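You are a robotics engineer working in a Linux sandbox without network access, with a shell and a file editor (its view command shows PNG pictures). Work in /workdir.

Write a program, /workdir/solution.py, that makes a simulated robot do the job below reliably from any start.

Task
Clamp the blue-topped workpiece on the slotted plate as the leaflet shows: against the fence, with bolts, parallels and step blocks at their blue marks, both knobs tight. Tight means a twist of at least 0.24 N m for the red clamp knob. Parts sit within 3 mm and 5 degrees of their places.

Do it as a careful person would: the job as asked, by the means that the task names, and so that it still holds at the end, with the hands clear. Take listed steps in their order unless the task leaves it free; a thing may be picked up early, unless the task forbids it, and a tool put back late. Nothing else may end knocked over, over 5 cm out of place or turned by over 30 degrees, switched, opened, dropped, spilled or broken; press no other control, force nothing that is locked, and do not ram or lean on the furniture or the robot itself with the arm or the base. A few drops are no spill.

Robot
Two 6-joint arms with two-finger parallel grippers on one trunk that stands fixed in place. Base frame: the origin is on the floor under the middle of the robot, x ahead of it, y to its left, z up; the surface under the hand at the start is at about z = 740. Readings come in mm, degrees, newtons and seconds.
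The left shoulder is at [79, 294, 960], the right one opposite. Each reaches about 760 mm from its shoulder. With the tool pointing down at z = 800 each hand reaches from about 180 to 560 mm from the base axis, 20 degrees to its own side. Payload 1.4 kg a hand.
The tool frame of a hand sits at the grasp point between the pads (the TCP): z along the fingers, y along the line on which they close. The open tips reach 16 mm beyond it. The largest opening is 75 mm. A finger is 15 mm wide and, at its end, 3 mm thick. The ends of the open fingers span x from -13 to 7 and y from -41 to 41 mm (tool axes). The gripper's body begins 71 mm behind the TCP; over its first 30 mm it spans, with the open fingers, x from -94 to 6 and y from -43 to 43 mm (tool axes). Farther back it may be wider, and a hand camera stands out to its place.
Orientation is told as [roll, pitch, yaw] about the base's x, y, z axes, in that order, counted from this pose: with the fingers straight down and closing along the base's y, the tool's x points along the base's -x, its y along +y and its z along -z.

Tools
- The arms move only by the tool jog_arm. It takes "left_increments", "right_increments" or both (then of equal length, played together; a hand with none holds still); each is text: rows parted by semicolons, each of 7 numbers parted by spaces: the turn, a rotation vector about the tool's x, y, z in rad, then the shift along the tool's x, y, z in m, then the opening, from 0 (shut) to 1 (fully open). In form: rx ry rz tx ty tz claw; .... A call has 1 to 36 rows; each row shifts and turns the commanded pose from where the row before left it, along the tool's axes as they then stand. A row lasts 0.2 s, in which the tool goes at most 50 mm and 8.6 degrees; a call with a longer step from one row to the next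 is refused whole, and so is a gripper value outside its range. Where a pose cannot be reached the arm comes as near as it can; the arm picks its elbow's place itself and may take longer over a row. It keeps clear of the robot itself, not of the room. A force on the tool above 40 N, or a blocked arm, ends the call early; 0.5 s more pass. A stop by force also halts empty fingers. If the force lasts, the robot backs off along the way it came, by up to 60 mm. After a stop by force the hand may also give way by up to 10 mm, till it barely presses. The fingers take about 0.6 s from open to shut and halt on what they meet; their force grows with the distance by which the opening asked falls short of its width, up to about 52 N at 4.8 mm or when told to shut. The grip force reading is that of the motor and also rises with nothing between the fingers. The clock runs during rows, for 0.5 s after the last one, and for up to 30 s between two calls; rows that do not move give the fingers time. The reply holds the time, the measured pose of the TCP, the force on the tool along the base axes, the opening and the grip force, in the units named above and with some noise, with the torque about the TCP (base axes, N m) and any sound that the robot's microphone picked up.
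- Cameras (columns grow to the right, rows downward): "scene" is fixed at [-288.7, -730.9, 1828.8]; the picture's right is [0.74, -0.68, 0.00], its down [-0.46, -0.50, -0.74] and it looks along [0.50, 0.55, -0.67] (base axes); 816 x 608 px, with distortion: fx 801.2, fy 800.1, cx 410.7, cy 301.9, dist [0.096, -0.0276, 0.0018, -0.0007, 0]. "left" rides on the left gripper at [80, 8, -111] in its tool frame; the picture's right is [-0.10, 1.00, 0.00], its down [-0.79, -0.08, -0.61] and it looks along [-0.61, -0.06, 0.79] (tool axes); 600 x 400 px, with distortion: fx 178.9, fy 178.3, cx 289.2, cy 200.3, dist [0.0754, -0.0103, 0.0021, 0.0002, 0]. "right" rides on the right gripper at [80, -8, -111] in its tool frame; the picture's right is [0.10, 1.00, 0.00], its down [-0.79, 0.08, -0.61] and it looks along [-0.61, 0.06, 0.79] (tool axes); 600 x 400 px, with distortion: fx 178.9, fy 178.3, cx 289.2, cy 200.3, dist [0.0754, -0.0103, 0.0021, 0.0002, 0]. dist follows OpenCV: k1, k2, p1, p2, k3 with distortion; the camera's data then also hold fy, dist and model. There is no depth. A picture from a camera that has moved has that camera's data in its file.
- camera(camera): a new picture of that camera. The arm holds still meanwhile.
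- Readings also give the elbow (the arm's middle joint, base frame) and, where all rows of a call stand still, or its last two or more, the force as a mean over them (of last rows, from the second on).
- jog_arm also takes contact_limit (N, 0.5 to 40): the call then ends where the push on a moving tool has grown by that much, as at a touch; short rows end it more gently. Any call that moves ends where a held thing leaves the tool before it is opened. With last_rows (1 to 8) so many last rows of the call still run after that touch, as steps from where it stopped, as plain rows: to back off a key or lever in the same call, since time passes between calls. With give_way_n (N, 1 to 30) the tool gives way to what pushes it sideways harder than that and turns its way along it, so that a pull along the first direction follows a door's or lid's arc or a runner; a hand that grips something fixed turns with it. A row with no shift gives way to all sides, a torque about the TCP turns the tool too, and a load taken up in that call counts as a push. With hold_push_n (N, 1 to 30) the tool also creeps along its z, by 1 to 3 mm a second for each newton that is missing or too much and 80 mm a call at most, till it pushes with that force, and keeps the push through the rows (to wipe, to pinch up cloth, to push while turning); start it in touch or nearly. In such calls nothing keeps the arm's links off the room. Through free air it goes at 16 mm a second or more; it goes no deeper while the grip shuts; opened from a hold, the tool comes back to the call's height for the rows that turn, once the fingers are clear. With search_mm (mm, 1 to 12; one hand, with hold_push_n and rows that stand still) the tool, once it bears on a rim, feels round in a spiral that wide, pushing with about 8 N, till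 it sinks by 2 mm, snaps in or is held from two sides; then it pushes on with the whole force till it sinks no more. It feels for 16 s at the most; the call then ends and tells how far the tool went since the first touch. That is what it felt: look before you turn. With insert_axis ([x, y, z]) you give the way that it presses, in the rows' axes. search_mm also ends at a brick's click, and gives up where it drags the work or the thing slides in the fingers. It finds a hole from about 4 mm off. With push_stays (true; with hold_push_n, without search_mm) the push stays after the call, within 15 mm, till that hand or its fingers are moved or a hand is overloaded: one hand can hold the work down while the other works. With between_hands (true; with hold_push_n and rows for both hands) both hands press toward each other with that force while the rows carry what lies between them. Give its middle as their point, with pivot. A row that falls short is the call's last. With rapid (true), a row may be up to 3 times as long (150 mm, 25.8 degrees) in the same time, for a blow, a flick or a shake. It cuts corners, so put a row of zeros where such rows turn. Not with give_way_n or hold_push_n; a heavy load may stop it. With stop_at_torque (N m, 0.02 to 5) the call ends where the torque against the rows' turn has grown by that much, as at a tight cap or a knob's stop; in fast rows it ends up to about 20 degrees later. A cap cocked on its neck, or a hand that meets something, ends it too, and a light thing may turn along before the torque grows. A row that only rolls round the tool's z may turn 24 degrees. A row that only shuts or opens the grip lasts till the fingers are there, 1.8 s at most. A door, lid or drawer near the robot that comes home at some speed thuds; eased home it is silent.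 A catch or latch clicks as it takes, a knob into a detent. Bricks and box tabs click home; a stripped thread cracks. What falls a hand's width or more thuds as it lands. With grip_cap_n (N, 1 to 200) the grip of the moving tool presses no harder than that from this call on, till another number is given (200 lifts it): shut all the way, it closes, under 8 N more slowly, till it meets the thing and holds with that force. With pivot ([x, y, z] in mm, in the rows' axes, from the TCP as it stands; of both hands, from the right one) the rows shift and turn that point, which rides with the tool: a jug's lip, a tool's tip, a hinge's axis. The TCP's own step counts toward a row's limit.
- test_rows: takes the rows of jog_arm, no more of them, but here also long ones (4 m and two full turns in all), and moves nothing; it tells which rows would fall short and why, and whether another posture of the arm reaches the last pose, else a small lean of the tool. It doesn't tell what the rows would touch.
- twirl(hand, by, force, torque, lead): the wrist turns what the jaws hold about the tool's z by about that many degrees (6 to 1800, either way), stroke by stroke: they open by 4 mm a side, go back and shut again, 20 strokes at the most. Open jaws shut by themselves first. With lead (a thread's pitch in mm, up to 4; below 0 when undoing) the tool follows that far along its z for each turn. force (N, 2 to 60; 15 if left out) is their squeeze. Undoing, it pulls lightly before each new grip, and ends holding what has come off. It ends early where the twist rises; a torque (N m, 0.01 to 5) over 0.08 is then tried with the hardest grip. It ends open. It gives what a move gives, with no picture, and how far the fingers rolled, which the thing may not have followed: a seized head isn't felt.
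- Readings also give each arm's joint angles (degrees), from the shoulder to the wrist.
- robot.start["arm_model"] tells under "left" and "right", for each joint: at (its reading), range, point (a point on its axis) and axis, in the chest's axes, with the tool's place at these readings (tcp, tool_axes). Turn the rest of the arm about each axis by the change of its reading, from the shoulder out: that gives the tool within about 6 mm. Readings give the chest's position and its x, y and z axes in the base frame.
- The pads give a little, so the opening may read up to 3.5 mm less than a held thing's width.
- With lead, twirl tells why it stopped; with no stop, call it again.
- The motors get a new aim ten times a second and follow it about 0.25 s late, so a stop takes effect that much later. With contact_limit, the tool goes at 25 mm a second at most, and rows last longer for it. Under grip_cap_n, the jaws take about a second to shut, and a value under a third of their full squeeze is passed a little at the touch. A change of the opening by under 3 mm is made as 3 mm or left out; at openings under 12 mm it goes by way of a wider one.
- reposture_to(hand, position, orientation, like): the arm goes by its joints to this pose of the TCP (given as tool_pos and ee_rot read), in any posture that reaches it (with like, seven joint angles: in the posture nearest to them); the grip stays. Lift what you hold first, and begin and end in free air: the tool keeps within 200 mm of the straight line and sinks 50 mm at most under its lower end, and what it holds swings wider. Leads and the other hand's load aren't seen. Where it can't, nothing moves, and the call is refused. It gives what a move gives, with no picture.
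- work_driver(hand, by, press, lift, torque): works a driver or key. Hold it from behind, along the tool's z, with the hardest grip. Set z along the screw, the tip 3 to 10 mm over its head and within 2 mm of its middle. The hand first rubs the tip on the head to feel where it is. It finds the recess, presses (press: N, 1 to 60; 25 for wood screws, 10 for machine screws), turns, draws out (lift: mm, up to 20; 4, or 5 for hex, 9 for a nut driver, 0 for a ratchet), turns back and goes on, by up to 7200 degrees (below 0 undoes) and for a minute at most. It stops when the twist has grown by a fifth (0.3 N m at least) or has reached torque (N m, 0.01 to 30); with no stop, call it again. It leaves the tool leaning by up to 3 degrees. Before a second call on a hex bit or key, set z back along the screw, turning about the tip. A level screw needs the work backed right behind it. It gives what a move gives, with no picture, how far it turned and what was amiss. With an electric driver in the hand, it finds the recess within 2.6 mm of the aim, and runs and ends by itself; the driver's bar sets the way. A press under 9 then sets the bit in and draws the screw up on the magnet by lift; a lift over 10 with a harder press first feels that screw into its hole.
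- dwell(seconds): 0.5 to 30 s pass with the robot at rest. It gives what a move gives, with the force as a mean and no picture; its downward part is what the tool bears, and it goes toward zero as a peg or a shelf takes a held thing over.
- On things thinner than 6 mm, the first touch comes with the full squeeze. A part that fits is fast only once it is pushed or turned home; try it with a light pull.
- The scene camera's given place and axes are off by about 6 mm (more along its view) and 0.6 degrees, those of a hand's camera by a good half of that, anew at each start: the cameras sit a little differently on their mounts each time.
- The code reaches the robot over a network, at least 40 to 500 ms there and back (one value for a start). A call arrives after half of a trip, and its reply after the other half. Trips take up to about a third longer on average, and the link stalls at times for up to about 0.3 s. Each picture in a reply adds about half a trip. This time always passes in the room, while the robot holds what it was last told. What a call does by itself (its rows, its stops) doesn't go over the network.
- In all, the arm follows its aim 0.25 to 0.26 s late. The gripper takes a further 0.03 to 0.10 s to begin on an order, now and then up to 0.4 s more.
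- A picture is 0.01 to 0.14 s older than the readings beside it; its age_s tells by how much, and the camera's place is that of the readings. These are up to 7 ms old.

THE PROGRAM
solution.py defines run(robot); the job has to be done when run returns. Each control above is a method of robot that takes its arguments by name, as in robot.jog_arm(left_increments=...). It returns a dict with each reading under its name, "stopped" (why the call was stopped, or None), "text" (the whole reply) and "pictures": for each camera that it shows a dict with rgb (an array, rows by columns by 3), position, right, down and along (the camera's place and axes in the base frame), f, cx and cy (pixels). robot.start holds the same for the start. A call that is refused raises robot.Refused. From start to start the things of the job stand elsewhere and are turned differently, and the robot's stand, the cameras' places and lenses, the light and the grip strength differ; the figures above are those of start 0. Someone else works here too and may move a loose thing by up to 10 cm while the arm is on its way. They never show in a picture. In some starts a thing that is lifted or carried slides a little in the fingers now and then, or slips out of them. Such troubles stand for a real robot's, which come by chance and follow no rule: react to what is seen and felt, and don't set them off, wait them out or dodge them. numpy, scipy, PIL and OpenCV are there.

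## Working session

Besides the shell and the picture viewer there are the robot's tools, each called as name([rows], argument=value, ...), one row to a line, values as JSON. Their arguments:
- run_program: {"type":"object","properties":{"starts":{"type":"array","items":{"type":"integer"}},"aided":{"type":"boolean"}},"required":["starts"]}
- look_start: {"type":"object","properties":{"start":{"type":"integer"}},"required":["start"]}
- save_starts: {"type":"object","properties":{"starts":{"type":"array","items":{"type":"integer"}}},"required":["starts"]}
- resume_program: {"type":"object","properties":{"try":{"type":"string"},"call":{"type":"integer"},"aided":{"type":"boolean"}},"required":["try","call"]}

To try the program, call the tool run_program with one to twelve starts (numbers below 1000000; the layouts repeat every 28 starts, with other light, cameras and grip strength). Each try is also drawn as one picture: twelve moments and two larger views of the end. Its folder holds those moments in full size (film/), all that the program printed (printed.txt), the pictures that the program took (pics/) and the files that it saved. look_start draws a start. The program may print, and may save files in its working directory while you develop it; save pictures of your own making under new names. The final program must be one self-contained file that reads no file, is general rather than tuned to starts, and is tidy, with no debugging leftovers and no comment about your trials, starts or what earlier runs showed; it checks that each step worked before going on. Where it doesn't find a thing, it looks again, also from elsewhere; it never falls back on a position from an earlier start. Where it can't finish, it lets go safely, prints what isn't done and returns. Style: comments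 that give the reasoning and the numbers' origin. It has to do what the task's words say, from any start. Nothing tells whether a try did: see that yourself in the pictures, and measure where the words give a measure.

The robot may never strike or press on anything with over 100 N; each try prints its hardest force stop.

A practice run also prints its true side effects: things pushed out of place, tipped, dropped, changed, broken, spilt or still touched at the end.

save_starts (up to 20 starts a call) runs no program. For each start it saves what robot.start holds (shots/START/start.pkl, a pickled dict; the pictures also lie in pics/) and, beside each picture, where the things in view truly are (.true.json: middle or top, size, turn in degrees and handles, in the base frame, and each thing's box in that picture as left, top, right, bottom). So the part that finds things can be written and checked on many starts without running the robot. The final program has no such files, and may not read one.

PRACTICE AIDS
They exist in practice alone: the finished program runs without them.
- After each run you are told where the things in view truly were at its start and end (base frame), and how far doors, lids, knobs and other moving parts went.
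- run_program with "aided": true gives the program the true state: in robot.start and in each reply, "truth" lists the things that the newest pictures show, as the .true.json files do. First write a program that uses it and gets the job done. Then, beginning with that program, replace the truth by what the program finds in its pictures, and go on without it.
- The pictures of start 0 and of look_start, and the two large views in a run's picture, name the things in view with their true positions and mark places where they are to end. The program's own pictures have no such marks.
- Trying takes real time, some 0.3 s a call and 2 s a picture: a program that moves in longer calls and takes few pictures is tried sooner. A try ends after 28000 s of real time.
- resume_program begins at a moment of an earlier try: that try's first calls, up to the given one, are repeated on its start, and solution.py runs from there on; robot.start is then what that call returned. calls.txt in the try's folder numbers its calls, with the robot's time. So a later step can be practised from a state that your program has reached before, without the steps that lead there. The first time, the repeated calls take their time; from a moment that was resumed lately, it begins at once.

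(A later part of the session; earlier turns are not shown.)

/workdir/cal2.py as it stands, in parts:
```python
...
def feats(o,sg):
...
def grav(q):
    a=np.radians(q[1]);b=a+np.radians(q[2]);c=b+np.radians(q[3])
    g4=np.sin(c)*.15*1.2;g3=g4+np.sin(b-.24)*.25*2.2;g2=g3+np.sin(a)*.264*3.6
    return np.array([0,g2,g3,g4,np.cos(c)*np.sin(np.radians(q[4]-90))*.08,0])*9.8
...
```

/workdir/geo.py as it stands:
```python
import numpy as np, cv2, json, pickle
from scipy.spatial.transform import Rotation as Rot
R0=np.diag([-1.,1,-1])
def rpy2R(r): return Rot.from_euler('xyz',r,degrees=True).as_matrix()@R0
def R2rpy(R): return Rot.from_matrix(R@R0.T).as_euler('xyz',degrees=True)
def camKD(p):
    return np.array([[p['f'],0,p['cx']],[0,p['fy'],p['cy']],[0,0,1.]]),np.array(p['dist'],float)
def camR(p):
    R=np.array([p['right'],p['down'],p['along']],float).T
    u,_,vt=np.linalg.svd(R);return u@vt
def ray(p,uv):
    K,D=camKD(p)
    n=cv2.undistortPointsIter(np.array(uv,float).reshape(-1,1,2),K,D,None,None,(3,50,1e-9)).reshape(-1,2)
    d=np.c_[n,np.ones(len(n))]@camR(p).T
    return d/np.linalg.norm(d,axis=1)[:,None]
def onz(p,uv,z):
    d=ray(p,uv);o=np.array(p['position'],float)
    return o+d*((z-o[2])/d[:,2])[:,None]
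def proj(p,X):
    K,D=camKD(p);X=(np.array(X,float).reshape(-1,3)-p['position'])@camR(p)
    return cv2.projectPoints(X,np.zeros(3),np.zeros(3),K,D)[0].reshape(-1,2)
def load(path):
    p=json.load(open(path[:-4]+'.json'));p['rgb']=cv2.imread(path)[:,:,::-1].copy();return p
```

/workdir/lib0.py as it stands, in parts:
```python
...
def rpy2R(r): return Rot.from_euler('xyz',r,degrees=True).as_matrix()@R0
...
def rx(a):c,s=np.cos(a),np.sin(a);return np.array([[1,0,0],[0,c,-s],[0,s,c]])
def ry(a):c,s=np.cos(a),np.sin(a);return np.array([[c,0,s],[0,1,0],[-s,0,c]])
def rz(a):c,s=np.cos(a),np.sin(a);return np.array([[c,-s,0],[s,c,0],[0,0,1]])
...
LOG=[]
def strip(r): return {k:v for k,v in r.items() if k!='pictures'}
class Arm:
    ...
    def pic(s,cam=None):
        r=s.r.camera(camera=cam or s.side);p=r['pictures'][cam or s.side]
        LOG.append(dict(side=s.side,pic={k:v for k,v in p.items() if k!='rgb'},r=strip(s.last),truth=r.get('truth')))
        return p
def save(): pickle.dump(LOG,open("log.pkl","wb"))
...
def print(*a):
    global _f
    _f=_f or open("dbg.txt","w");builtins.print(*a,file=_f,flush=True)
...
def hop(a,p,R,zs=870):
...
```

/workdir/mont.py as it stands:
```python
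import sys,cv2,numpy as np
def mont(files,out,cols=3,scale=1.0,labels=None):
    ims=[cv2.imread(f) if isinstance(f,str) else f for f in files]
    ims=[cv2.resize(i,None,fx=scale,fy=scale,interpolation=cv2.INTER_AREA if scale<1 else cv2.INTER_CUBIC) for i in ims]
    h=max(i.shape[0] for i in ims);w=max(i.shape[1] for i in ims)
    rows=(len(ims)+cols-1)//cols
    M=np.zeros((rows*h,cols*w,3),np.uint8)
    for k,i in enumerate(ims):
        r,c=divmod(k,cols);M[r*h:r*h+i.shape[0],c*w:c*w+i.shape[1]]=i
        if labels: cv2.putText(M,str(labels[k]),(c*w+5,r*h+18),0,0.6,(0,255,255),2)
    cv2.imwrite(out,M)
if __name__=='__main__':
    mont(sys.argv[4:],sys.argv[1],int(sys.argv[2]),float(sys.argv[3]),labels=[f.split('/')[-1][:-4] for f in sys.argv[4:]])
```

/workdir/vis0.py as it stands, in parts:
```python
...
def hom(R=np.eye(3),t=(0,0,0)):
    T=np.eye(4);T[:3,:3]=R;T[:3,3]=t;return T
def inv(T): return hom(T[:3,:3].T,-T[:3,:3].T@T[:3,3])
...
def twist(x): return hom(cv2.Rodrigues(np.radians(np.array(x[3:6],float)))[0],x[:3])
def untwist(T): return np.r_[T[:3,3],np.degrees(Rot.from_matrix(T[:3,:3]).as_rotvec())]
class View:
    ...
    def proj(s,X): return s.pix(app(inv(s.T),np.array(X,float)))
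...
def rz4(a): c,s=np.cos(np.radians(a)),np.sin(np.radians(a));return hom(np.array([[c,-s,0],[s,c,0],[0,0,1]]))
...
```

run_program(starts=[3,9,12,16,18,25], aided=true)

```text
start 3: the program crashed; ended at 19 s after 10 calls; force stops 0; side effects: none; picture: runs/008_start3/film.png
truly, at the start (base frame, mm): stop fence middle [531.0, -80.0, 759.0], turned 153.0 degrees; blue-topped workpiece middle [262.0, 272.0, 750.0], turned -30.0 degrees; slot bolt middle [517.0, -248.0, 787.0], turned -86.0 degrees; short parallel middle [275.0, 88.0, 748.0], turned -17.0 degrees; tall step block middle [497.0, 155.0, 762.0], turned 91.0 degrees; strap clamp middle [429.0, 250.0, 745.0], turned -95.0 degrees; thick washer middle [367.0, -257.0, 759.0], turned -86.0 degrees; slot bolt middle [521.0, -316.0, 787.0], turned -86.0 degrees; short parallel middle [353.0, 219.0, 748.0], turned -7.0 degrees; tall step block middle [645.0, 259.0, 762.0], turned -64.0 degrees; strap clamp middle [578.0, 231.0, 745.0], turned -60.0 degrees; thick washer middle [371.0, -325.0, 759.0], turned -86.0 degrees; red clamp knob middle [292.0, -193.0, 750.0], turned -67.0 degrees; red clamp knob middle [223.0, -346.0, 750.0], turned -57.0 degrees; clamping kit board middle [409.0, -289.0, 752.0], turned -86.0 degrees; bearing cap middle [330.0, -405.0, 746.0], turned 0.0 degrees
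truly, at the end (base frame, mm): stop fence middle [531.0, -80.0, 759.0], turned 153.0 degrees; blue-topped workpiece middle [262.0, 272.0, 750.0], turned -30.0 degrees; slot bolt middle [517.0, -248.0, 787.0], turned -86.0 degrees; short parallel middle [275.0, 88.0, 748.0], turned -17.0 degrees; tall step block middle [497.0, 155.0, 762.0], turned 91.0 degrees; strap clamp middle [429.0, 250.0, 745.0], turned -95.0 degrees; thick washer middle [367.0, -257.0, 759.0], turned -86.0 degrees; slot bolt middle [521.0, -316.0, 787.0], turned -86.0 degrees; short parallel middle [353.0, 219.0, 748.0], turned -7.0 degrees; tall step block middle [645.0, 259.0, 762.0], turned -64.0 degrees; strap clamp middle [578.0, 231.0, 745.0], turned -60.0 degrees; thick washer middle [371.0, -325.0, 759.0], turned -86.0 degrees; red clamp knob middle [292.0, -193.0, 750.0], turned -67.0 degrees; red clamp knob middle [223.0, -346.0, 750.0], turned -57.0 degrees; clamping kit board middle [409.0, -289.0, 752.0], turned -86.0 degrees; knurled bowl nut middle [285.0, 665.0, 755.0], turned 0.0 degrees
Traceback (most recent call last):
  File "solution.py", line 133, in run
    hop(L,np.array([420,80,1000.]),rpy2R([0,0,-y-30]));Rr.pic();LOG[-1]['name']='hand';LOG[-1]['other']=strip(L.last)
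    ~~~^^^^^^^^^^^^^^^^^^^^^^^^^^^^^^^^^^^^^^^^^^^^^^^
  File "solution.py", line 109, in hop
    a.path(sum([jline(a,x,y) for x,y in zip(q,q[1:]) if abs(x-y).max()>1e-6],[]));a.rep()
                                                            ~^~
TypeError: unsupported operand type(s) for -: 'float' and 'NoneType'

start 9: the program ran to its end; ended at 2 s after 1 calls; force stops 0; side effects: none; picture: runs/008_start9/film.png
truly, at the start (base frame, mm): stop fence middle [572.0, -158.0, 763.0], turned -94.0 degrees; blue-topped workpiece middle [356.0, 236.0, 750.0], turned 45.0 degrees; slot bolt middle [627.0, -173.0, 787.0], turned -86.0 degrees; short parallel middle [368.0, 141.0, 748.0], turned -33.0 degrees; tall step block middle [637.0, 155.0, 762.0], turned 150.0 degrees; strap clamp middle [532.0, 274.0, 745.0], turned -86.0 degrees; thick washer middle [477.0, -183.0, 759.0], turned -86.0 degrees; slot bolt middle [632.0, -241.0, 787.0], turned -86.0 degrees; short parallel middle [451.0, 246.0, 748.0], turned -83.0 degrees; tall step block middle [760.0, 321.0, 762.0], turned 55.0 degrees; strap clamp middle [612.0, 255.0, 745.0], turned 137.0 degrees; thick washer middle [482.0, -251.0, 759.0], turned -86.0 degrees; red clamp knob middle [351.0, -57.0, 750.0], turned -36.0 degrees; red clamp knob middle [327.0, -211.0, 750.0], turned 135.0 degrees; short gib strip middle [373.0, -486.0, 751.0], turned 0.0 degrees; long gib strip middle [423.0, -498.0, 751.0], turned 0.0 degrees
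truly, at the end (base frame, mm): stop fence middle [572.0, -158.0, 763.0], turned -94.0 degrees; blue-topped workpiece middle [356.0, 236.0, 750.0], turned 45.0 degrees; slot bolt middle [627.0, -173.0, 787.0], turned -86.0 degrees; short parallel middle [368.0, 141.0, 748.0], turned -33.0 degrees; tall step block middle [637.0, 155.0, 762.0], turned 150.0 degrees; strap clamp middle [532.0, 274.0, 745.0], turned -86.0 degrees; thick washer middle [477.0, -183.0, 759.0], turned -86.0 degrees; slot bolt middle [632.0, -241.0, 787.0], turned -86.0 degrees; short parallel middle [451.0, 246.0, 748.0], turned -83.0 degrees; tall step block middle [760.0, 321.0, 762.0], turned 55.0 degrees; strap clamp middle [612.0, 255.0, 745.0], turned 137.0 degrees; thick washer middle [482.0, -251.0, 759.0], turned -86.0 degrees; red clamp knob middle [351.0, -57.0, 750.0], turned -36.0 degrees; red clamp knob middle [327.0, -211.0, 750.0], turned 135.0 degrees; short gib strip middle [373.0, -486.0, 751.0], turned 0.0 degrees; long gib strip middle [423.0, -498.0, 751.0], turned 0.0 degrees

start 12: the program ran to its end; ended at 1 s after 1 calls; force stops 0; side effects: none; picture: runs/008_start12/film.png
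truly, at the start (base frame, mm): stop fence middle [568.0, -364.0, 755.0], turned -96.0 degrees; blue-topped workpiece middle [362.0, 228.0, 750.0], turned -158.0 degrees; slot bolt middle [610.0, -288.0, 787.0], turned -90.0 degrees; short parallel middle [398.0, 134.0, 748.0], turned 131.0 degrees; tall step block middle [623.0, -27.0, 762.0], turned 97.0 degrees; strap clamp middle [501.0, 152.0, 745.0], turned 168.0 degrees; thick washer middle [460.0, -288.0, 759.0], turned -90.0 degrees; slot bolt middle [610.0, -356.0, 787.0], turned -90.0 degrees; short parallel middle [621.0, 98.0, 748.0], turned -75.0 degrees; tall step block middle [674.0, 197.0, 762.0], turned 140.0 degrees; strap clamp middle [602.0, 207.0, 745.0], turned -94.0 degrees; red clamp knob middle [402.0, -221.0, 750.0], turned -112.0 degrees; red clamp knob middle [361.0, -462.0, 750.0], turned 50.0 degrees; float bowl middle [260.0, 615.0, 766.0], turned 0.0 degrees; red sealing washer middle [330.0, 615.0, 758.0], turned 0.0 degrees; clamping kit board middle [500.0, -322.0, 752.0], turned -90.0 degrees
truly, at the end (base frame, mm): stop fence middle [568.0, -364.0, 755.0], turned -96.0 degrees; blue-topped workpiece middle [362.0, 228.0, 750.0], turned -158.0 degrees; slot bolt middle [610.0, -288.0, 787.0], turned -90.0 degrees; short parallel middle [398.0, 134.0, 748.0], turned 131.0 degrees; tall step block middle [623.0, -27.0, 762.0], turned 97.0 degrees; strap clamp middle [501.0, 152.0, 745.0], turned 168.0 degrees; thick washer middle [460.0, -288.0, 759.0], turned -90.0 degrees; slot bolt middle [610.0, -356.0, 787.0], turned -90.0 degrees; short parallel middle [621.0, 98.0, 748.0], turned -75.0 degrees; tall step block middle [674.0, 197.0, 762.0], turned 140.0 degrees;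 strap clamp middle [602.0, 207.0, 745.0], turned -94.0 degrees; red clamp knob middle [402.0, -221.0, 750.0], turned -112.0 degrees; red clamp knob middle [361.0, -462.0, 750.0], turned 50.0 degrees; float bowl middle [260.0, 615.0, 766.0], turned 0.0 degrees; red sealing washer middle [330.0, 615.0, 758.0], turned 0.0 degrees; carburetor parts board middle [315.0, 615.0, 752.0], turned 0.0 degrees

start 16: the program ran to its end; ended at 20 s after 9 calls; force stops 0; side effects: none; picture: runs/008_start16/film.png
truly, at the start (base frame, mm): stop fence middle [524.0, -359.0, 759.0], turned 150.0 degrees; blue-topped workpiece middle [347.0, 264.0, 750.0], turned -87.0 degrees; slot bolt middle [604.0, -225.0, 787.0], turned -95.0 degrees; short parallel middle [388.0, 133.0, 748.0], turned -66.0 degrees; tall step block middle [617.0, 113.0, 762.0], turned 107.0 degrees; strap clamp middle [542.0, 223.0, 745.0], turned -90.0 degrees; thick washer middle [455.0, -211.0, 759.0], turned -95.0 degrees; slot bolt middle [599.0, -292.0, 787.0], turned -95.0 degrees; short parallel middle [454.0, 231.0, 748.0], turned -92.0 degrees; tall step block middle [711.0, 261.0, 762.0], turned 53.0 degrees; strap clamp middle [603.0, 226.0, 745.0], turned -88.0 degrees; thick washer middle [449.0, -279.0, 759.0], turned -95.0 degrees; red clamp knob middle [409.0, -225.0, 758.0], turned 113.0 degrees; red clamp knob middle [349.0, -413.0, 752.0], turned -19.0 degrees; float bowl middle [260.0, 665.0, 766.0], turned 0.0 degrees; red sealing washer middle [330.0, 665.0, 758.0], turned 0.0 degrees
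truly, at the end (base frame, mm): stop fence middle [524.0, -359.0, 759.0], turned 150.0 degrees; blue-topped workpiece middle [347.0, 264.0, 750.0], turned -87.0 degrees; slot bolt middle [604.0, -225.0, 787.0], turned -95.0 degrees; short parallel middle [388.0, 133.0, 748.0], turned -66.0 degrees; thick washer middle [455.0, -211.0, 759.0], turned -95.0 degrees; slot bolt middle [599.0, -292.0, 787.0], turned -95.0 degrees; short parallel middle [454.0, 231.0, 748.0], turned -92.0 degrees; tall step block middle [711.0, 261.0, 762.0], turned 53.0 degrees; thick washer middle [449.0, -279.0, 759.0], turned -95.0 degrees; red clamp knob middle [409.0, -225.0, 758.0], turned 113.0 degrees; red clamp knob middle [349.0, -413.0, 752.0], turned -19.0 degrees; bearing cap middle [378.0, -439.0, 746.0], turned -33.0 degrees; short gib strip middle [373.0, -536.0, 751.0], turned 0.0 degrees; long gib strip middle [423.0, -548.0, 751.0], turned 0.0 degrees; bearing cap middle [525.0, -405.0, 746.0], turned 0.0 degrees; clamping kit board middle [492.0, -249.0, 752.0], turned -95.0 degrees

start 18: the program ran to its end; ended at 16 s after 9 calls; force stops 0; side effects: none; picture: runs/008_start18/film.png
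truly, at the start (base frame, mm): stop fence middle [515.0, -393.0, 769.0], turned -91.0 degrees; blue-topped workpiece middle [316.0, 221.0, 750.0], turned -37.0 degrees; slot bolt middle [591.0, -360.0, 787.0], turned -91.0 degrees; short parallel middle [384.0, 103.0, 748.0], turned 28.0 degrees; tall step block middle [573.0, -9.0, 762.0], turned 156.0 degrees; strap clamp middle [464.0, 223.0, 745.0], turned -104.0 degrees; slot bolt middle [589.0, -428.0, 787.0], turned -91.0 degrees; short parallel middle [461.0, 142.0, 748.0], turned -128.0 degrees; tall step block middle [631.0, 195.0, 762.0], turned 28.0 degrees; strap clamp middle [533.0, 113.0, 745.0], turned -117.0 degrees; thick washer middle [439.0, -425.0, 759.0], turned -91.0 degrees; red clamp knob middle [313.0, -251.0, 750.0], turned 174.0 degrees; red clamp knob middle [319.0, -445.0, 753.0], turned -101.0 degrees; red sealing washer middle [280.0, 565.0, 758.0], turned 0.0 degrees; knurled bowl nut middle [335.0, 565.0, 755.0], turned 0.0 degrees; float bowl middle [210.0, 565.0, 766.0], turned 0.0 degrees
truly, at the end (base frame, mm): stop fence middle [515.0, -393.0, 769.0], turned -91.0 degrees; blue-topped workpiece middle [316.0, 221.0, 750.0], turned -37.0 degrees; slot bolt middle [591.0, -360.0, 787.0], turned -91.0 degrees; short parallel middle [384.0, 103.0, 748.0], turned 28.0 degrees; tall step block middle [573.0, -9.0, 762.0], turned 156.0 degrees; strap clamp middle [464.0, 223.0, 745.0], turned -104.0 degrees; thick washer middle [441.0, -357.0, 759.0], turned -91.0 degrees; slot bolt middle [589.0, -428.0, 787.0], turned -91.0 degrees; short parallel middle [461.0, 142.0, 748.0], turned -128.0 degrees; tall step block middle [631.0, 195.0, 762.0], turned 28.0 degrees; strap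 clamp middle [533.0, 113.0, 745.0], turned -117.0 degrees; thick washer middle [439.0, -425.0, 759.0], turned -91.0 degrees; red clamp knob middle [313.0, -251.0, 750.0], turned 174.0 degrees; red clamp knob middle [319.0, -445.0, 753.0], turned -101.0 degrees; bearing cap middle [380.0, -505.0, 746.0], turned 0.0 degrees; clamping kit board middle [480.0, -392.0, 752.0], turned -91.0 degrees

start 25: the program ran to its end; ended at 3 s after 1 calls; force stops 0; side effects: none; picture: runs/008_start25/film.png
truly, at the start (base frame, mm): stop fence middle [649.0, -379.0, 761.0], turned 136.0 degrees; blue-topped workpiece middle [386.0, 238.0, 750.0], turned 173.0 degrees; slot bolt middle [685.0, -319.0, 787.0], turned -88.0 degrees; short parallel middle [354.0, 42.0, 748.0], turned 159.0 degrees; tall step block middle [643.0, -61.0, 762.0], turned -21.0 degrees; strap clamp middle [522.0, 152.0, 745.0], turned -18.0 degrees; thick washer middle [535.0, -326.0, 759.0], turned -88.0 degrees; slot bolt middle [688.0, -387.0, 787.0], turned -88.0 degrees; short parallel middle [476.0, 239.0, 748.0], turned 176.0 degrees; tall step block middle [651.0, 169.0, 762.0], turned -34.0 degrees; strap clamp middle [582.0, 232.0, 745.0], turned -83.0 degrees; thick washer middle [538.0, -394.0, 759.0], turned -88.0 degrees; red clamp knob middle [382.0, -233.0, 750.0], turned -144.0 degrees; red clamp knob middle [391.0, -292.0, 750.0], turned 7.0 degrees; bearing cap middle [430.0, -455.0, 746.0], turned 0.0 degrees; bearing cap middle [525.0, -455.0, 746.0], turned 0.0 degrees
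truly, at the end (base frame, mm): stop fence middle [649.0, -379.0, 761.0], turned 136.0 degrees; blue-topped workpiece middle [386.0, 238.0, 750.0], turned 173.0 degrees; slot bolt middle [685.0, -319.0, 787.0], turned -88.0 degrees; short parallel middle [354.0, 42.0, 748.0], turned 159.0 degrees; tall step block middle [643.0, -61.0, 762.0], turned -21.0 degrees; strap clamp middle [522.0, 152.0, 745.0], turned -18.0 degrees; thick washer middle [535.0, -326.0, 759.0], turned -88.0 degrees; slot bolt middle [688.0, -387.0, 787.0], turned -88.0 degrees; short parallel middle [476.0, 239.0, 748.0], turned 176.0 degrees; tall step block middle [651.0, 169.0, 762.0], turned -34.0 degrees; strap clamp middle [582.0, 232.0, 745.0], turned -83.0 degrees; thick washer middle [538.0, -394.0, 759.0], turned -88.0 degrees; red clamp knob middle [382.0, -233.0, 750.0], turned -144.0 degrees; red clamp knob middle [391.0, -292.0, 750.0], turned 7.0 degrees; float bowl middle [260.0, 615.0, 766.0], turned 0.0 degrees; red sealing washer middle [330.0, 615.0, 758.0], turned 0.0 degrees
```

```bash
cd /workdir; python3 - <<'E'
from mont import *
import glob,json
ims=[];lab=[]
for r in ('3','16','18'):
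    for f in sorted(glob.glob(f'runs/008_start{r}/pics/*_right.png'))[1:5]:
        im=cv2.imread(f)[20:170,150:450][::-1,::-1];ims.append(cv2.resize(im,None,fx=1.5,fy=1.5,interpolation=cv2.INTER_CUBIC));lab.append(r)
for s in (9,12,19,25):
    for t in json.load(open(f'shots/{s}/pics/000_scene.true.json'))['things']:
        if t['name']=='stop fence':
            from geo import *
            p=load(f'shots/{s}/pics/000_scene.png');u=proj(p,[t['centre']])[0].astype(int)
            ims.append(cv2.resize(p['rgb'][max(0,u[1]-28):u[1]+28,u[0]-56:u[0]+56,::-1],None,fx=4,fy=4,interpolation=cv2.INTER_CUBIC));lab.append(s)
mont(ims,'tmp/m1.png',4,1,lab)
E
```

```text
(no output)
```

View /workdir/tmp/m1.png

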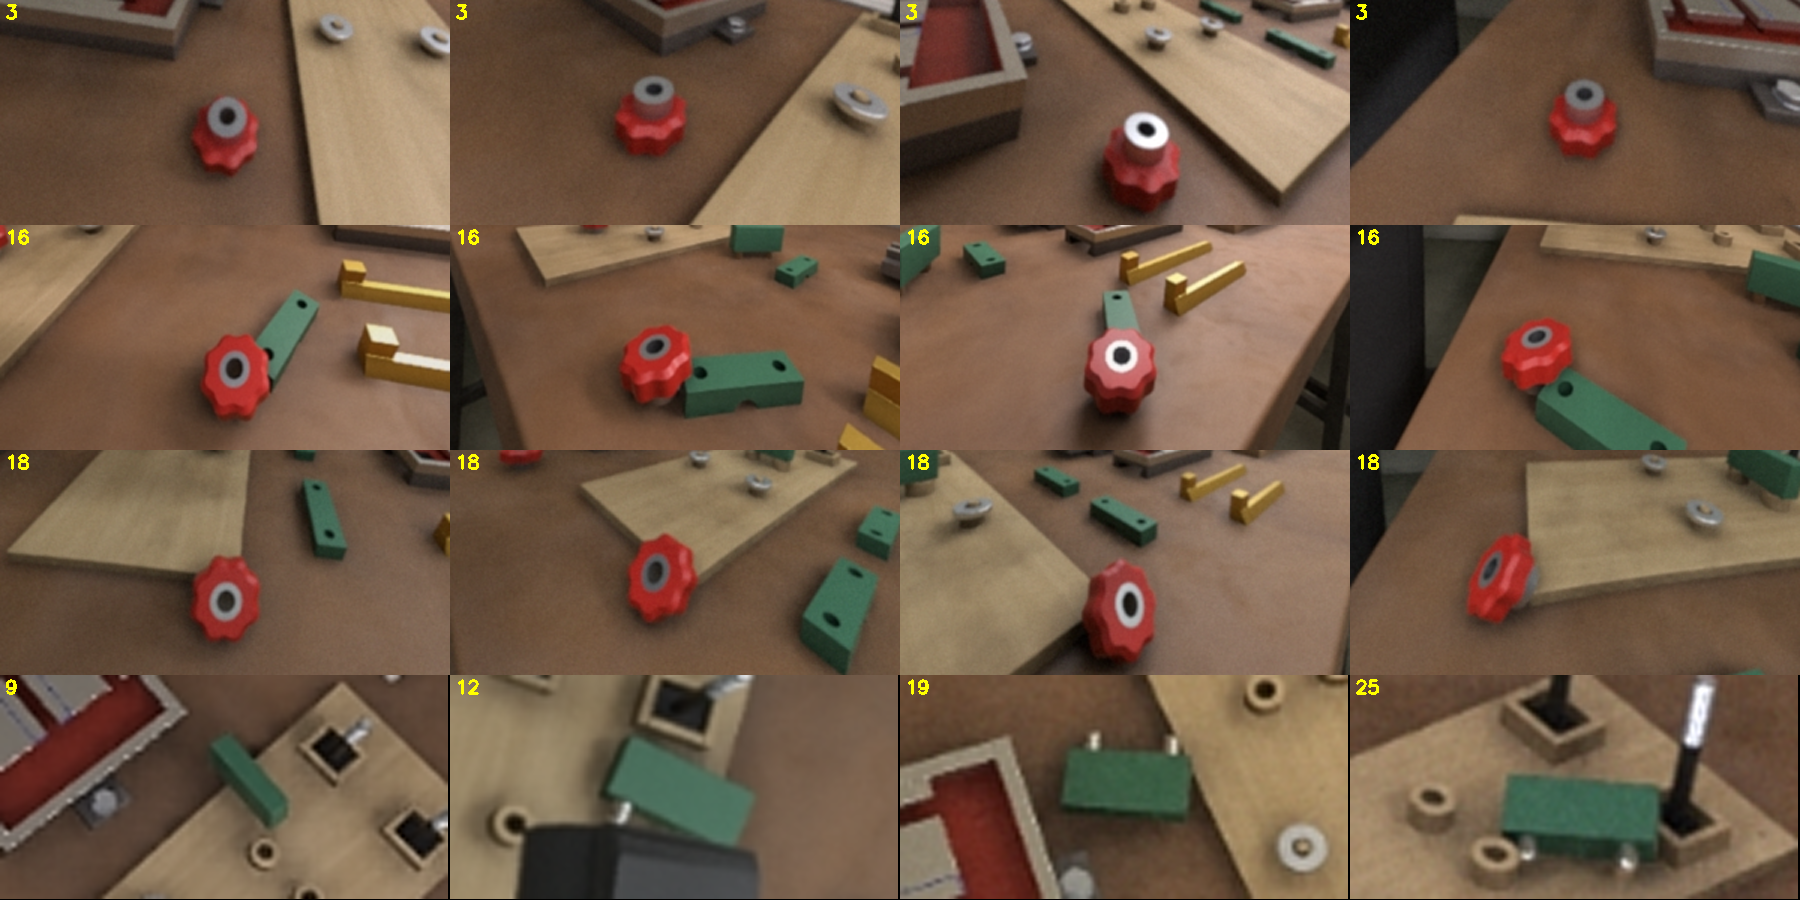

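```bash
cd /workdir; cat lib0.py > solution.py; cat >> solution.py <<'E'
def run(robot):
    L=Arm(robot,'left');Rr=Arm(robot,'right')
    hop(Rr,np.array([400,-110,1080.]),rpy2R([0,-35,70]))
    for y in (0,-60,-90,-130,40):
        hop(L,np.array([400,90 if y>-80 else 60,930.]),rpy2R([0,0,y]));Rr.pic();LOG[-1]['other']=strip(L.last);robot.camera(camera='scene')
    save()
E
cat > cal3.py <<'E'
from vis0 import *
import lib0,pickle,sys
from lib0 import ik,rpy2R,rx,ry,rz
from scipy.optimize import least_squares
np.set_printoptions(precision=2,suppress=True,linewidth=200)
exec(open('cal2.py').read().split('for run in')[0])
def fk(q,sg,t=np.zeros(14)):
    q=np.radians(q)
    R=rx(t[9]/57.3)@ry(t[10]/57.3)@rz(-sg*q[0]);p=np.array([60,sg*300,960])+R@[20+t[0],t[1],0]
    R=R@rx(t[11]/57.3)@ry(q[1]);p=p+R@[0,0,264+t[2]]
    R=R@ry(q[2]);p=p+R@[-60,0,245+t[3]]
    R=R@ry(q[3]);p=p+R@[t[4],0,73.9+t[5]]
    R=R@rz(t[12]/57.3)@rx(-sg*(q[4]-np.pi/2));p=p+R@[t[6],t[7],0];R=R@ry(t[13]/57.3)@rz(-sg*q[5])
    return hom(R,p+R@[44,0,166.4])
for run,tru in (('007_start2',[450,40]),('007_start13',[400,-60])):
  O=[o for o in pickle.load(open(f'tmp/cal_{run}.pkl','rb')) if 'n' in o and o['n']>480]
  for side,sg in (('left',1),('right',-1)):
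    A=[o for o in O if o['side']==side]
    for o in A: feats(o,sg);o['rest']=inv(fk(o['q'],sg))@o['tool']@A[0]['X']
    for name,use in (('none',[]),('wrist',[4,6,7]),('len',[0,1,2,3,5]),('tilt',[9,10]),('twist',[11,12,13]),('all',range(14))):
        m=np.zeros(14);m[list(use)]=1
        def res(x):
            out=[];W=hom(t=x[:3])@rz4(x[3])
            for o in A:
                q=o['q'];d=x[4:10]+x[16:22]*grav(q)+x[22:28]*o['dir']
                T=fk(q+d,sg,x[28:]*m)@o['rest']@twist(x[10:16])
                e=untwist(inv(T)@W@o['T']);out.append(e*[1,1,1,3,3,3])
            return np.r_[np.ravel(out),x[4:]*.1,x[3]*10,x[13:16]*1.5]
        x=np.zeros(42);x[:3]=np.median([o['W'][:3,3] for o in A],0)
        s=least_squares(res,x,loss='soft_l1',max_nfev=12);e=s.fun[:6*len(A)].reshape(-1,6)/[1,1,1,3,3,3];x=s.x
        print(run[-2:],side[0],name,'cost %.1f'%s.cost,'W',x[:3]-[*tru,771],'off',x[4:10],'x',x[28:][list(use)])
E
python3 cal3.py
```

```text
t2 l none cost 1048.0 W [ 6.33 -8.44 14.71] off [ 1.08  0.39 -0.14  1.07  1.01 -1.56] x []
t2 l wrist cost 1041.1 W [ 6.34 -8.45 14.71] off [ 1.08  0.38 -0.13  1.06  1.   -1.56] x [-0.26 -0.26  0.01]
t2 l len cost 1034.9 W [ 6.34 -8.45 14.72] off [ 1.07  0.37 -0.13  1.04  0.99 -1.56] x [ 0.31 -0.03  0.29  0.21 -0.15]
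t2 l tilt cost 1006.0 W [ 6.35 -8.48 14.71] off [ 0.97  0.34 -0.13  1.07  0.72 -1.54] x [ 0.96 -0.13]
t2 l twist cost 545.2 W [ 5.47 -7.74 14.35] off [ 1.58  1.6  -0.39  2.69  1.85 -2.25] x [0.96 1.73 2.94]
t2 l all cost 457.1 W [ 5.57 -7.82 14.36] off [ 1.41  1.27 -0.39  2.58  1.6  -2.28] x [ 1.06 -0.2   0.84  0.86 -0.77 -0.42 -0.77 -0.08  0.    0.99  0.56  0.55  1.82  2.6 ]
t2 r none cost 601.4 W [ -0.97  -8.51 -11.68] off [ 0.32 -4.75  0.43 -5.9   0.47  0.86] x []
t2 r wrist cost 592.0 W [ -1.34  -8.8  -11.77] off [ 0.2  -4.1   0.34 -5.52  0.49  0.86] x [ 2.35  2.35 -0.05]
t2 r len cost 501.4 W [ -2.09  -9.41 -11.83] off [ 0.28 -3.    0.26 -4.96  0.31  0.73] x [-2.01 -0.02 -1.47 -1.65  0.44]
t2 r tilt cost 432.5 W [ -0.46  -8.02 -11.52] off [ 0.23 -3.6   0.66 -5.84 -0.1   1.22] x [ 0.6  -1.67]
t2 r twist cost 386.0 W [  0.66  -7.17 -12.01] off [ 0.27 -5.1   1.02 -3.7   0.5   1.18] x [ 0.04  0.27 -1.96]
t2 r all cost 313.1 W [ -0.9   -8.43 -12.02] off [ 0.22 -2.79  0.64 -3.64  0.28  0.99] x [-2.62 -0.06 -1.76 -2.39  1.9   0.08  1.9   0.03 -0.    0.05 -0.82  0.26  0.36 -1.31]
13 l none cost 594.6 W [  3.15 -11.82   8.65] off [ 0.32  0.63 -0.22  3.2   0.54  0.05] x []
13 l wrist cost 569.7 W [  3.16 -11.84   8.66] off [ 0.31  0.61 -0.21  3.16  0.53  0.05] x [-0.62 -0.62 -0.08]
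13 l len cost 572.8 W [  3.22 -11.9    8.71] off [ 0.3   0.55 -0.19  2.94  0.51  0.03] x [ 0.62 -0.06  0.75  0.35 -0.49]
13 l tilt cost 485.9 W [  2.88 -11.56   8.49] off [ 0.29  0.92 -0.3   3.92  0.49  0.14] x [0.45 0.39]
13 l twist cost 328.7 W [  1.56 -10.17   8.71] off [ 0.05  2.11 -1.01  2.07  0.42  0.04] x [0.18 0.08 2.76]
13 l all cost 267.9 W [  1.97 -10.62   8.79] off [ 0.01  1.29 -0.93  2.11  0.44  0.06] x [ 1.69 -0.15  1.21  1.49 -0.98 -0.33 -0.98 -0.22  0.    0.19  0.22  0.13  0.06  2.21]
13 r none cost 863.2 W [ -7.85 -10.19  -0.12] off [ 0.38 -1.63  0.26 -4.45  0.15 -0.09] x []
13 r wrist cost 824.9 W [ -7.9  -10.22  -0.13] off [ 0.38 -1.53  0.24 -4.36  0.17 -0.08] x [0.98 0.98 0.01]
13 r len cost 920.5 W [ -8.14 -10.41  -0.23] off [ 0.58 -1.09  0.2  -3.77  0.15  0.01] x [-0.8   0.03 -0.88 -0.51  0.63]
13 r tilt cost 748.8 W [ -7.8  -10.13  -0.03] off [ 0.33 -1.64  0.26 -4.82 -0.07 -0.04] x [ 0.24 -1.36]
13 r twist cost 637.6 W [ -7.58 -10.06  -0.58] off [ 0.46 -2.55  0.29 -2.48  0.16 -0.14] x [-0.23 -0.1  -3.49]
13 r all cost 518.8 W [ -7.83 -10.16  -0.52] off [ 0.37 -1.84  0.27 -2.51  0.   -0.07] x [-1.04 -0.06 -0.72 -0.91  0.91  0.4   0.91 -0.   -0.    0.18 -1.62  0.05 -0.02 -3.31]
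```

run_program(starts=[1])

```text
start 1: the program ran to its end; ended at 20 s after 16 calls; force stops 0; side effects: none; picture: runs/009_start1/film.png
truly, at the start (base frame, mm): stop fence middle [597.0, -270.0, 759.0], turned 64.0 degrees; blue-topped workpiece middle [292.0, 365.0, 750.0], turned -88.0 degrees; slot bolt middle [586.0, -125.0, 787.0], turned -91.0 degrees; short parallel middle [381.0, 279.0, 748.0], turned -87.0 degrees; tall step block middle [669.0, 318.0, 762.0], turned -158.0 degrees; strap clamp middle [586.0, 256.0, 745.0], turned -54.0 degrees; thick washer middle [436.0, -122.0, 759.0], turned -91.0 degrees; slot bolt middle [585.0, -193.0, 787.0], turned -91.0 degrees; short parallel middle [401.0, 373.0, 748.0], turned -160.0 degrees; tall step block middle [672.0, 385.0, 762.0], turned 18.0 degrees; strap clamp middle [606.0, 343.0, 745.0], turned -91.0 degrees; thick washer middle [435.0, -190.0, 759.0], turned -91.0 degrees; red clamp knob middle [291.0, -142.0, 750.0], turned -163.0 degrees; red clamp knob middle [296.0, -272.0, 750.0], turned 35.0 degrees; short gib strip middle [323.0, -436.0, 751.0], turned 0.0 degrees; long gib strip middle [373.0, -448.0, 751.0], turned 0.0 degrees
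truly, at the end (base frame, mm): stop fence middle [597.0, -270.0, 759.0], turned 64.0 degrees; blue-topped workpiece middle [292.0, 365.0, 750.0], turned -88.0 degrees; slot bolt middle [586.0, -125.0, 787.0], turned -91.0 degrees; short parallel middle [381.0, 279.0, 748.0], turned -87.0 degrees; tall step block middle [669.0, 318.0, 762.0], turned -158.0 degrees; strap clamp middle [586.0, 256.0, 745.0], turned -54.0 degrees; thick washer middle [436.0, -122.0, 759.0], turned -91.0 degrees; slot bolt middle [585.0, -193.0, 787.0], turned -91.0 degrees; short parallel middle [401.0, 373.0, 748.0], turned -160.0 degrees; tall step block middle [672.0, 385.0, 762.0], turned 18.0 degrees; strap clamp middle [606.0, 343.0, 745.0], turned -91.0 degrees; thick washer middle [435.0, -190.0, 759.0], turned -91.0 degrees; red clamp knob middle [291.0, -142.0, 750.0], turned -163.0 degrees; clamping kit board middle [476.0, -157.0, 752.0], turned -91.0 degrees; milling setup leaflet middle [745.0, 18.0, 873.0], turned -90.0 degrees; bearing cap middle [380.0, -305.0, 746.0], turned 0.0 degrees
```

```bash
cd /workdir && ls && cat lib0.py
```

```text
cal1.py
cal2.py
cal3.py
fing1.py
geo.py
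kin.py
lib0.py
mont.py
pics
rect.py
runs
shots
solution.py
start0
tab.py
tmp
vis0.py
import numpy as np, cv2, pickle, time
from scipy.spatial.transform import Rotation as Rot
R0=np.diag([-1.,1,-1])
def rpy2R(r): return Rot.from_euler('xyz',r,degrees=True).as_matrix()@R0
def R2rpy(R): return Rot.from_matrix(R@R0.T).as_euler('xyz',degrees=True)
np.set_printoptions(precision=2,suppress=True,linewidth=200)
def rx(a):c,s=np.cos(a),np.sin(a);return np.array([[1,0,0],[0,c,-s],[0,s,c]])
def ry(a):c,s=np.cos(a),np.sin(a);return np.array([[c,0,s],[0,1,0],[-s,0,c]])
def rz(a):c,s=np.cos(a),np.sin(a);return np.array([[c,-s,0],[s,c,0],[0,0,1]])
L3,L4,OX=73.9,166.4,44.0
def fk(q,sg):
    q=np.radians(q)
    R=rz(-sg*q[0]);p=np.array([60,sg*300,960])+R@[20,0,0]
    R=R@ry(q[1]);p=p+R@[0,0,264]
    R=R@ry(q[2]);p=p+R@[-60,0,245]
    R=R@ry(q[3]);p=p+R@[0,0,L3]
    R=R@rx(-sg*(q[4]-np.pi/2))@rz(-sg*q[5])
    return p+R@[OX,0,L4],R
LO=np.array([-148,-88,15,-88,2,-118.]);HI=np.array([173,118,175,88,178,118.])
def ik(p,R,sg):
    W=p-R@[OX,0,L4]-[60,sg*300,960]
    psi=np.arctan2(W[1],W[0]);M=rz(-psi)@R
    b=-np.arcsin(M[1,2]);th=np.arctan2(M[0,2],M[2,2])%(2*np.pi);g=np.arctan2(M[1,0],M[1,1])
    r=np.hypot(W[0],W[1])-20-L3*np.sin(th);z=W[2]-L3*np.cos(th)
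    l2=np.hypot(245,60);c=(r*r+z*z-264**2-l2**2)/(2*264*l2)
    if abs(c)>1: return None
    e=np.arccos(c);a=np.arctan2(r,z)-np.arctan2(l2*np.sin(e),264+l2*c);e+=np.arctan2(60,245)
    q=np.degrees([-sg*psi,a,e,th-a-e,np.pi/2-sg*b,-sg*g])
    return q if (q>LO).all() and (q<HI).all() else None
LOG=[]
def strip(r): return {k:v for k,v in r.items() if k!='pictures'}
class Arm:
    def __init__(s,robot,side):
        s.r=robot;s.side=side;s.sg=1 if side=='left' else -1;s.last=robot.start;s.sync();s.g=min(1,robot.start[side+'_grip_width']/75)
    def meas(s):
        return np.array(s.last[s.side+'_tool_pos'],float),rpy2R(s.last[s.side+'_ee_rot'])
    def q(s): return np.array(s.last[s.side+'_joint angles'])[[0,1,3,4,5,6]]
    def sync(s): s.p,s.R=s.meas()
    def path(s,poses,**kw):
        rows=[]
        for p,R in poses:
            rows.append([*Rot.from_matrix(s.R.T@R).as_rotvec(),*(s.R.T@(p-s.p)/1000),s.g]);s.p,s.R=p,R
        for k in range(0,len(rows),36):
            txt='; '.join(' '.join('%.7f'%x for x in r) for r in rows[k:k+36])
            s.last=s.r.jog_arm(**{s.side+'_increments':txt},**kw)
        LOG.append(dict(side=s.side,poses=poses,kw=kw,r=strip(s.last)))
        return s.last
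    def line(s,p,R,v=40,w=7,frm=None):
        p0,Ra=frm or (s.p,s.R)
        rv=Rot.from_matrix(Ra.T@R).as_rotvec()
        n=max(1,int(np.ceil(max(np.linalg.norm(p-p0)/v,np.degrees(np.linalg.norm(rv))/w))))
        return [(p0+(p-p0)*k/n,Ra@Rot.from_rotvec(rv*k/n).as_matrix()) for k in range(1,n+1)]
    def rep(s,tag=''):
        m=s.meas();qc=ik(s.p,s.R,s.sg);qm=ik(*m,s.sg)
        print(tag,s.side[0],s.p.round(0),R2rpy(s.R).round(0),'e',m[0]-s.p,'dq',None if qc is None or qm is None else qm-qc,'F',s.last[s.side+'_force'],'w',s.last[s.side+'_grip_width'],s.last['stopped'] or '',s.last['time_s'])
    def go(s,p,rpy=None,g=None,v=40,w=7,R=None,**kw):
        p=np.array(p,float)
        if R is None: R=s.R if rpy is None else rpy2R(rpy)
        if g is not None: s.g=g
        P=s.line(p,R,v,w)
        if any(ik(a,b,s.sg) is None for a,b in P): print('UNREACHABLE',p,R2rpy(R));return None
        s.path(P,**kw);s.rep()
        return s.last
    def pic(s,cam=None):
        r=s.r.camera(camera=cam or s.side);p=r['pictures'][cam or s.side]
        LOG.append(dict(side=s.side,pic={k:v for k,v in p.items() if k!='rgb'},r=strip(s.last),truth=r.get('truth')))
        return p
def save(): pickle.dump(LOG,open("log.pkl","wb"))
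import builtins
_f=None
def print(*a):
    global _f
    _f=_f or open("dbg.txt","w");builtins.print(*a,file=_f,flush=True)
def cam_in_tool(sg):
    a=np.array([-0.6108,-0.06*sg,0.79]);r=np.array([-0.0985*sg,0.995,0]);a/=np.linalg.norm(a);r-=a*(a@r);r/=np.linalg.norm(r)
    return np.array([80,8*sg,-111.]),np.c_[r,np.cross(a,r),a]
HULL=np.array([[7,41,16],[7,-41,16],[-13,41,16],[-13,-41,16],[-94,60,-60],[-94,-60,-60],[6,75,-50],[6,-75,-50],[105,0,-111],[80,25,-90],[80,-25,-90],[100,0,-135],[-130,0,-200]])
def look_pose(sg,T,d,az,el,zmin,rng,xmax=640):
    best=None;c,Rc=cam_in_tool(sg);T=np.array(T,float)
    az,el=np.radians([az,el]);C=T+d*np.array([-np.cos(az)*np.cos(el),-np.sin(az)*np.cos(el),np.sin(el)])
    for pitch in range(0,-91,-5):
      for yaw in range(-150,151,10):
        R=rpy2R([0,pitch,yaw]);p=C-R@c;v=(T-C)@R@Rc
        if v[2]<=0: continue
        u=v[:2]/v[2]
        if not(abs(u[0])<0.9 and -0.75<u[1]<-0.3): continue
        H=p+HULL@R.T
        if H[:,2].min()<zmin or (H[:,0]-(H[:,2]-740)*0.59).max()>xmax: continue
        q=ik(p,R,sg)
        if q is None or q[2]<25 or (q<LO+4).any() or (q>HI-4).any(): continue
        cost=abs(u[0])+abs(u[1]+0.5)+abs(q[5])/200
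        if best is None or cost<best[0]: best=(cost,p,R)
    return best and best[1:]
def jline(a,q0,q1):
    n=1
    while True:
        P=[fk(q0+(q1-q0)*k/n,a.sg) for k in range(n+1)]
        if all(np.linalg.norm(x[0]-y[0])<45 and np.degrees(Rot.from_matrix(x[1].T@y[1]).magnitude())<8 for x,y in zip(P,P[1:])): return P[1:]
        n+=1
def hop(a,p,R,zs=870):
    def up(p,R):
        h=max(0,zs-(p+HULL@R.T)[:,2].min())
        for back in range(0,100,10):
            for hh in (h,h*.8,h*.6):
                q=ik(p+[-back,0,hh],R,a.sg)
                if q is not None and q[2]>18: return q
        return ik(p,R,a.sg)
    q=[ik(a.p,a.R,a.sg),up(a.p,a.R),up(p,R),ik(p,R,a.sg)]
    a.path(sum([jline(a,x,y) for x,y in zip(q,q[1:]) if abs(x-y).max()>1e-6],[]));a.rep()
```

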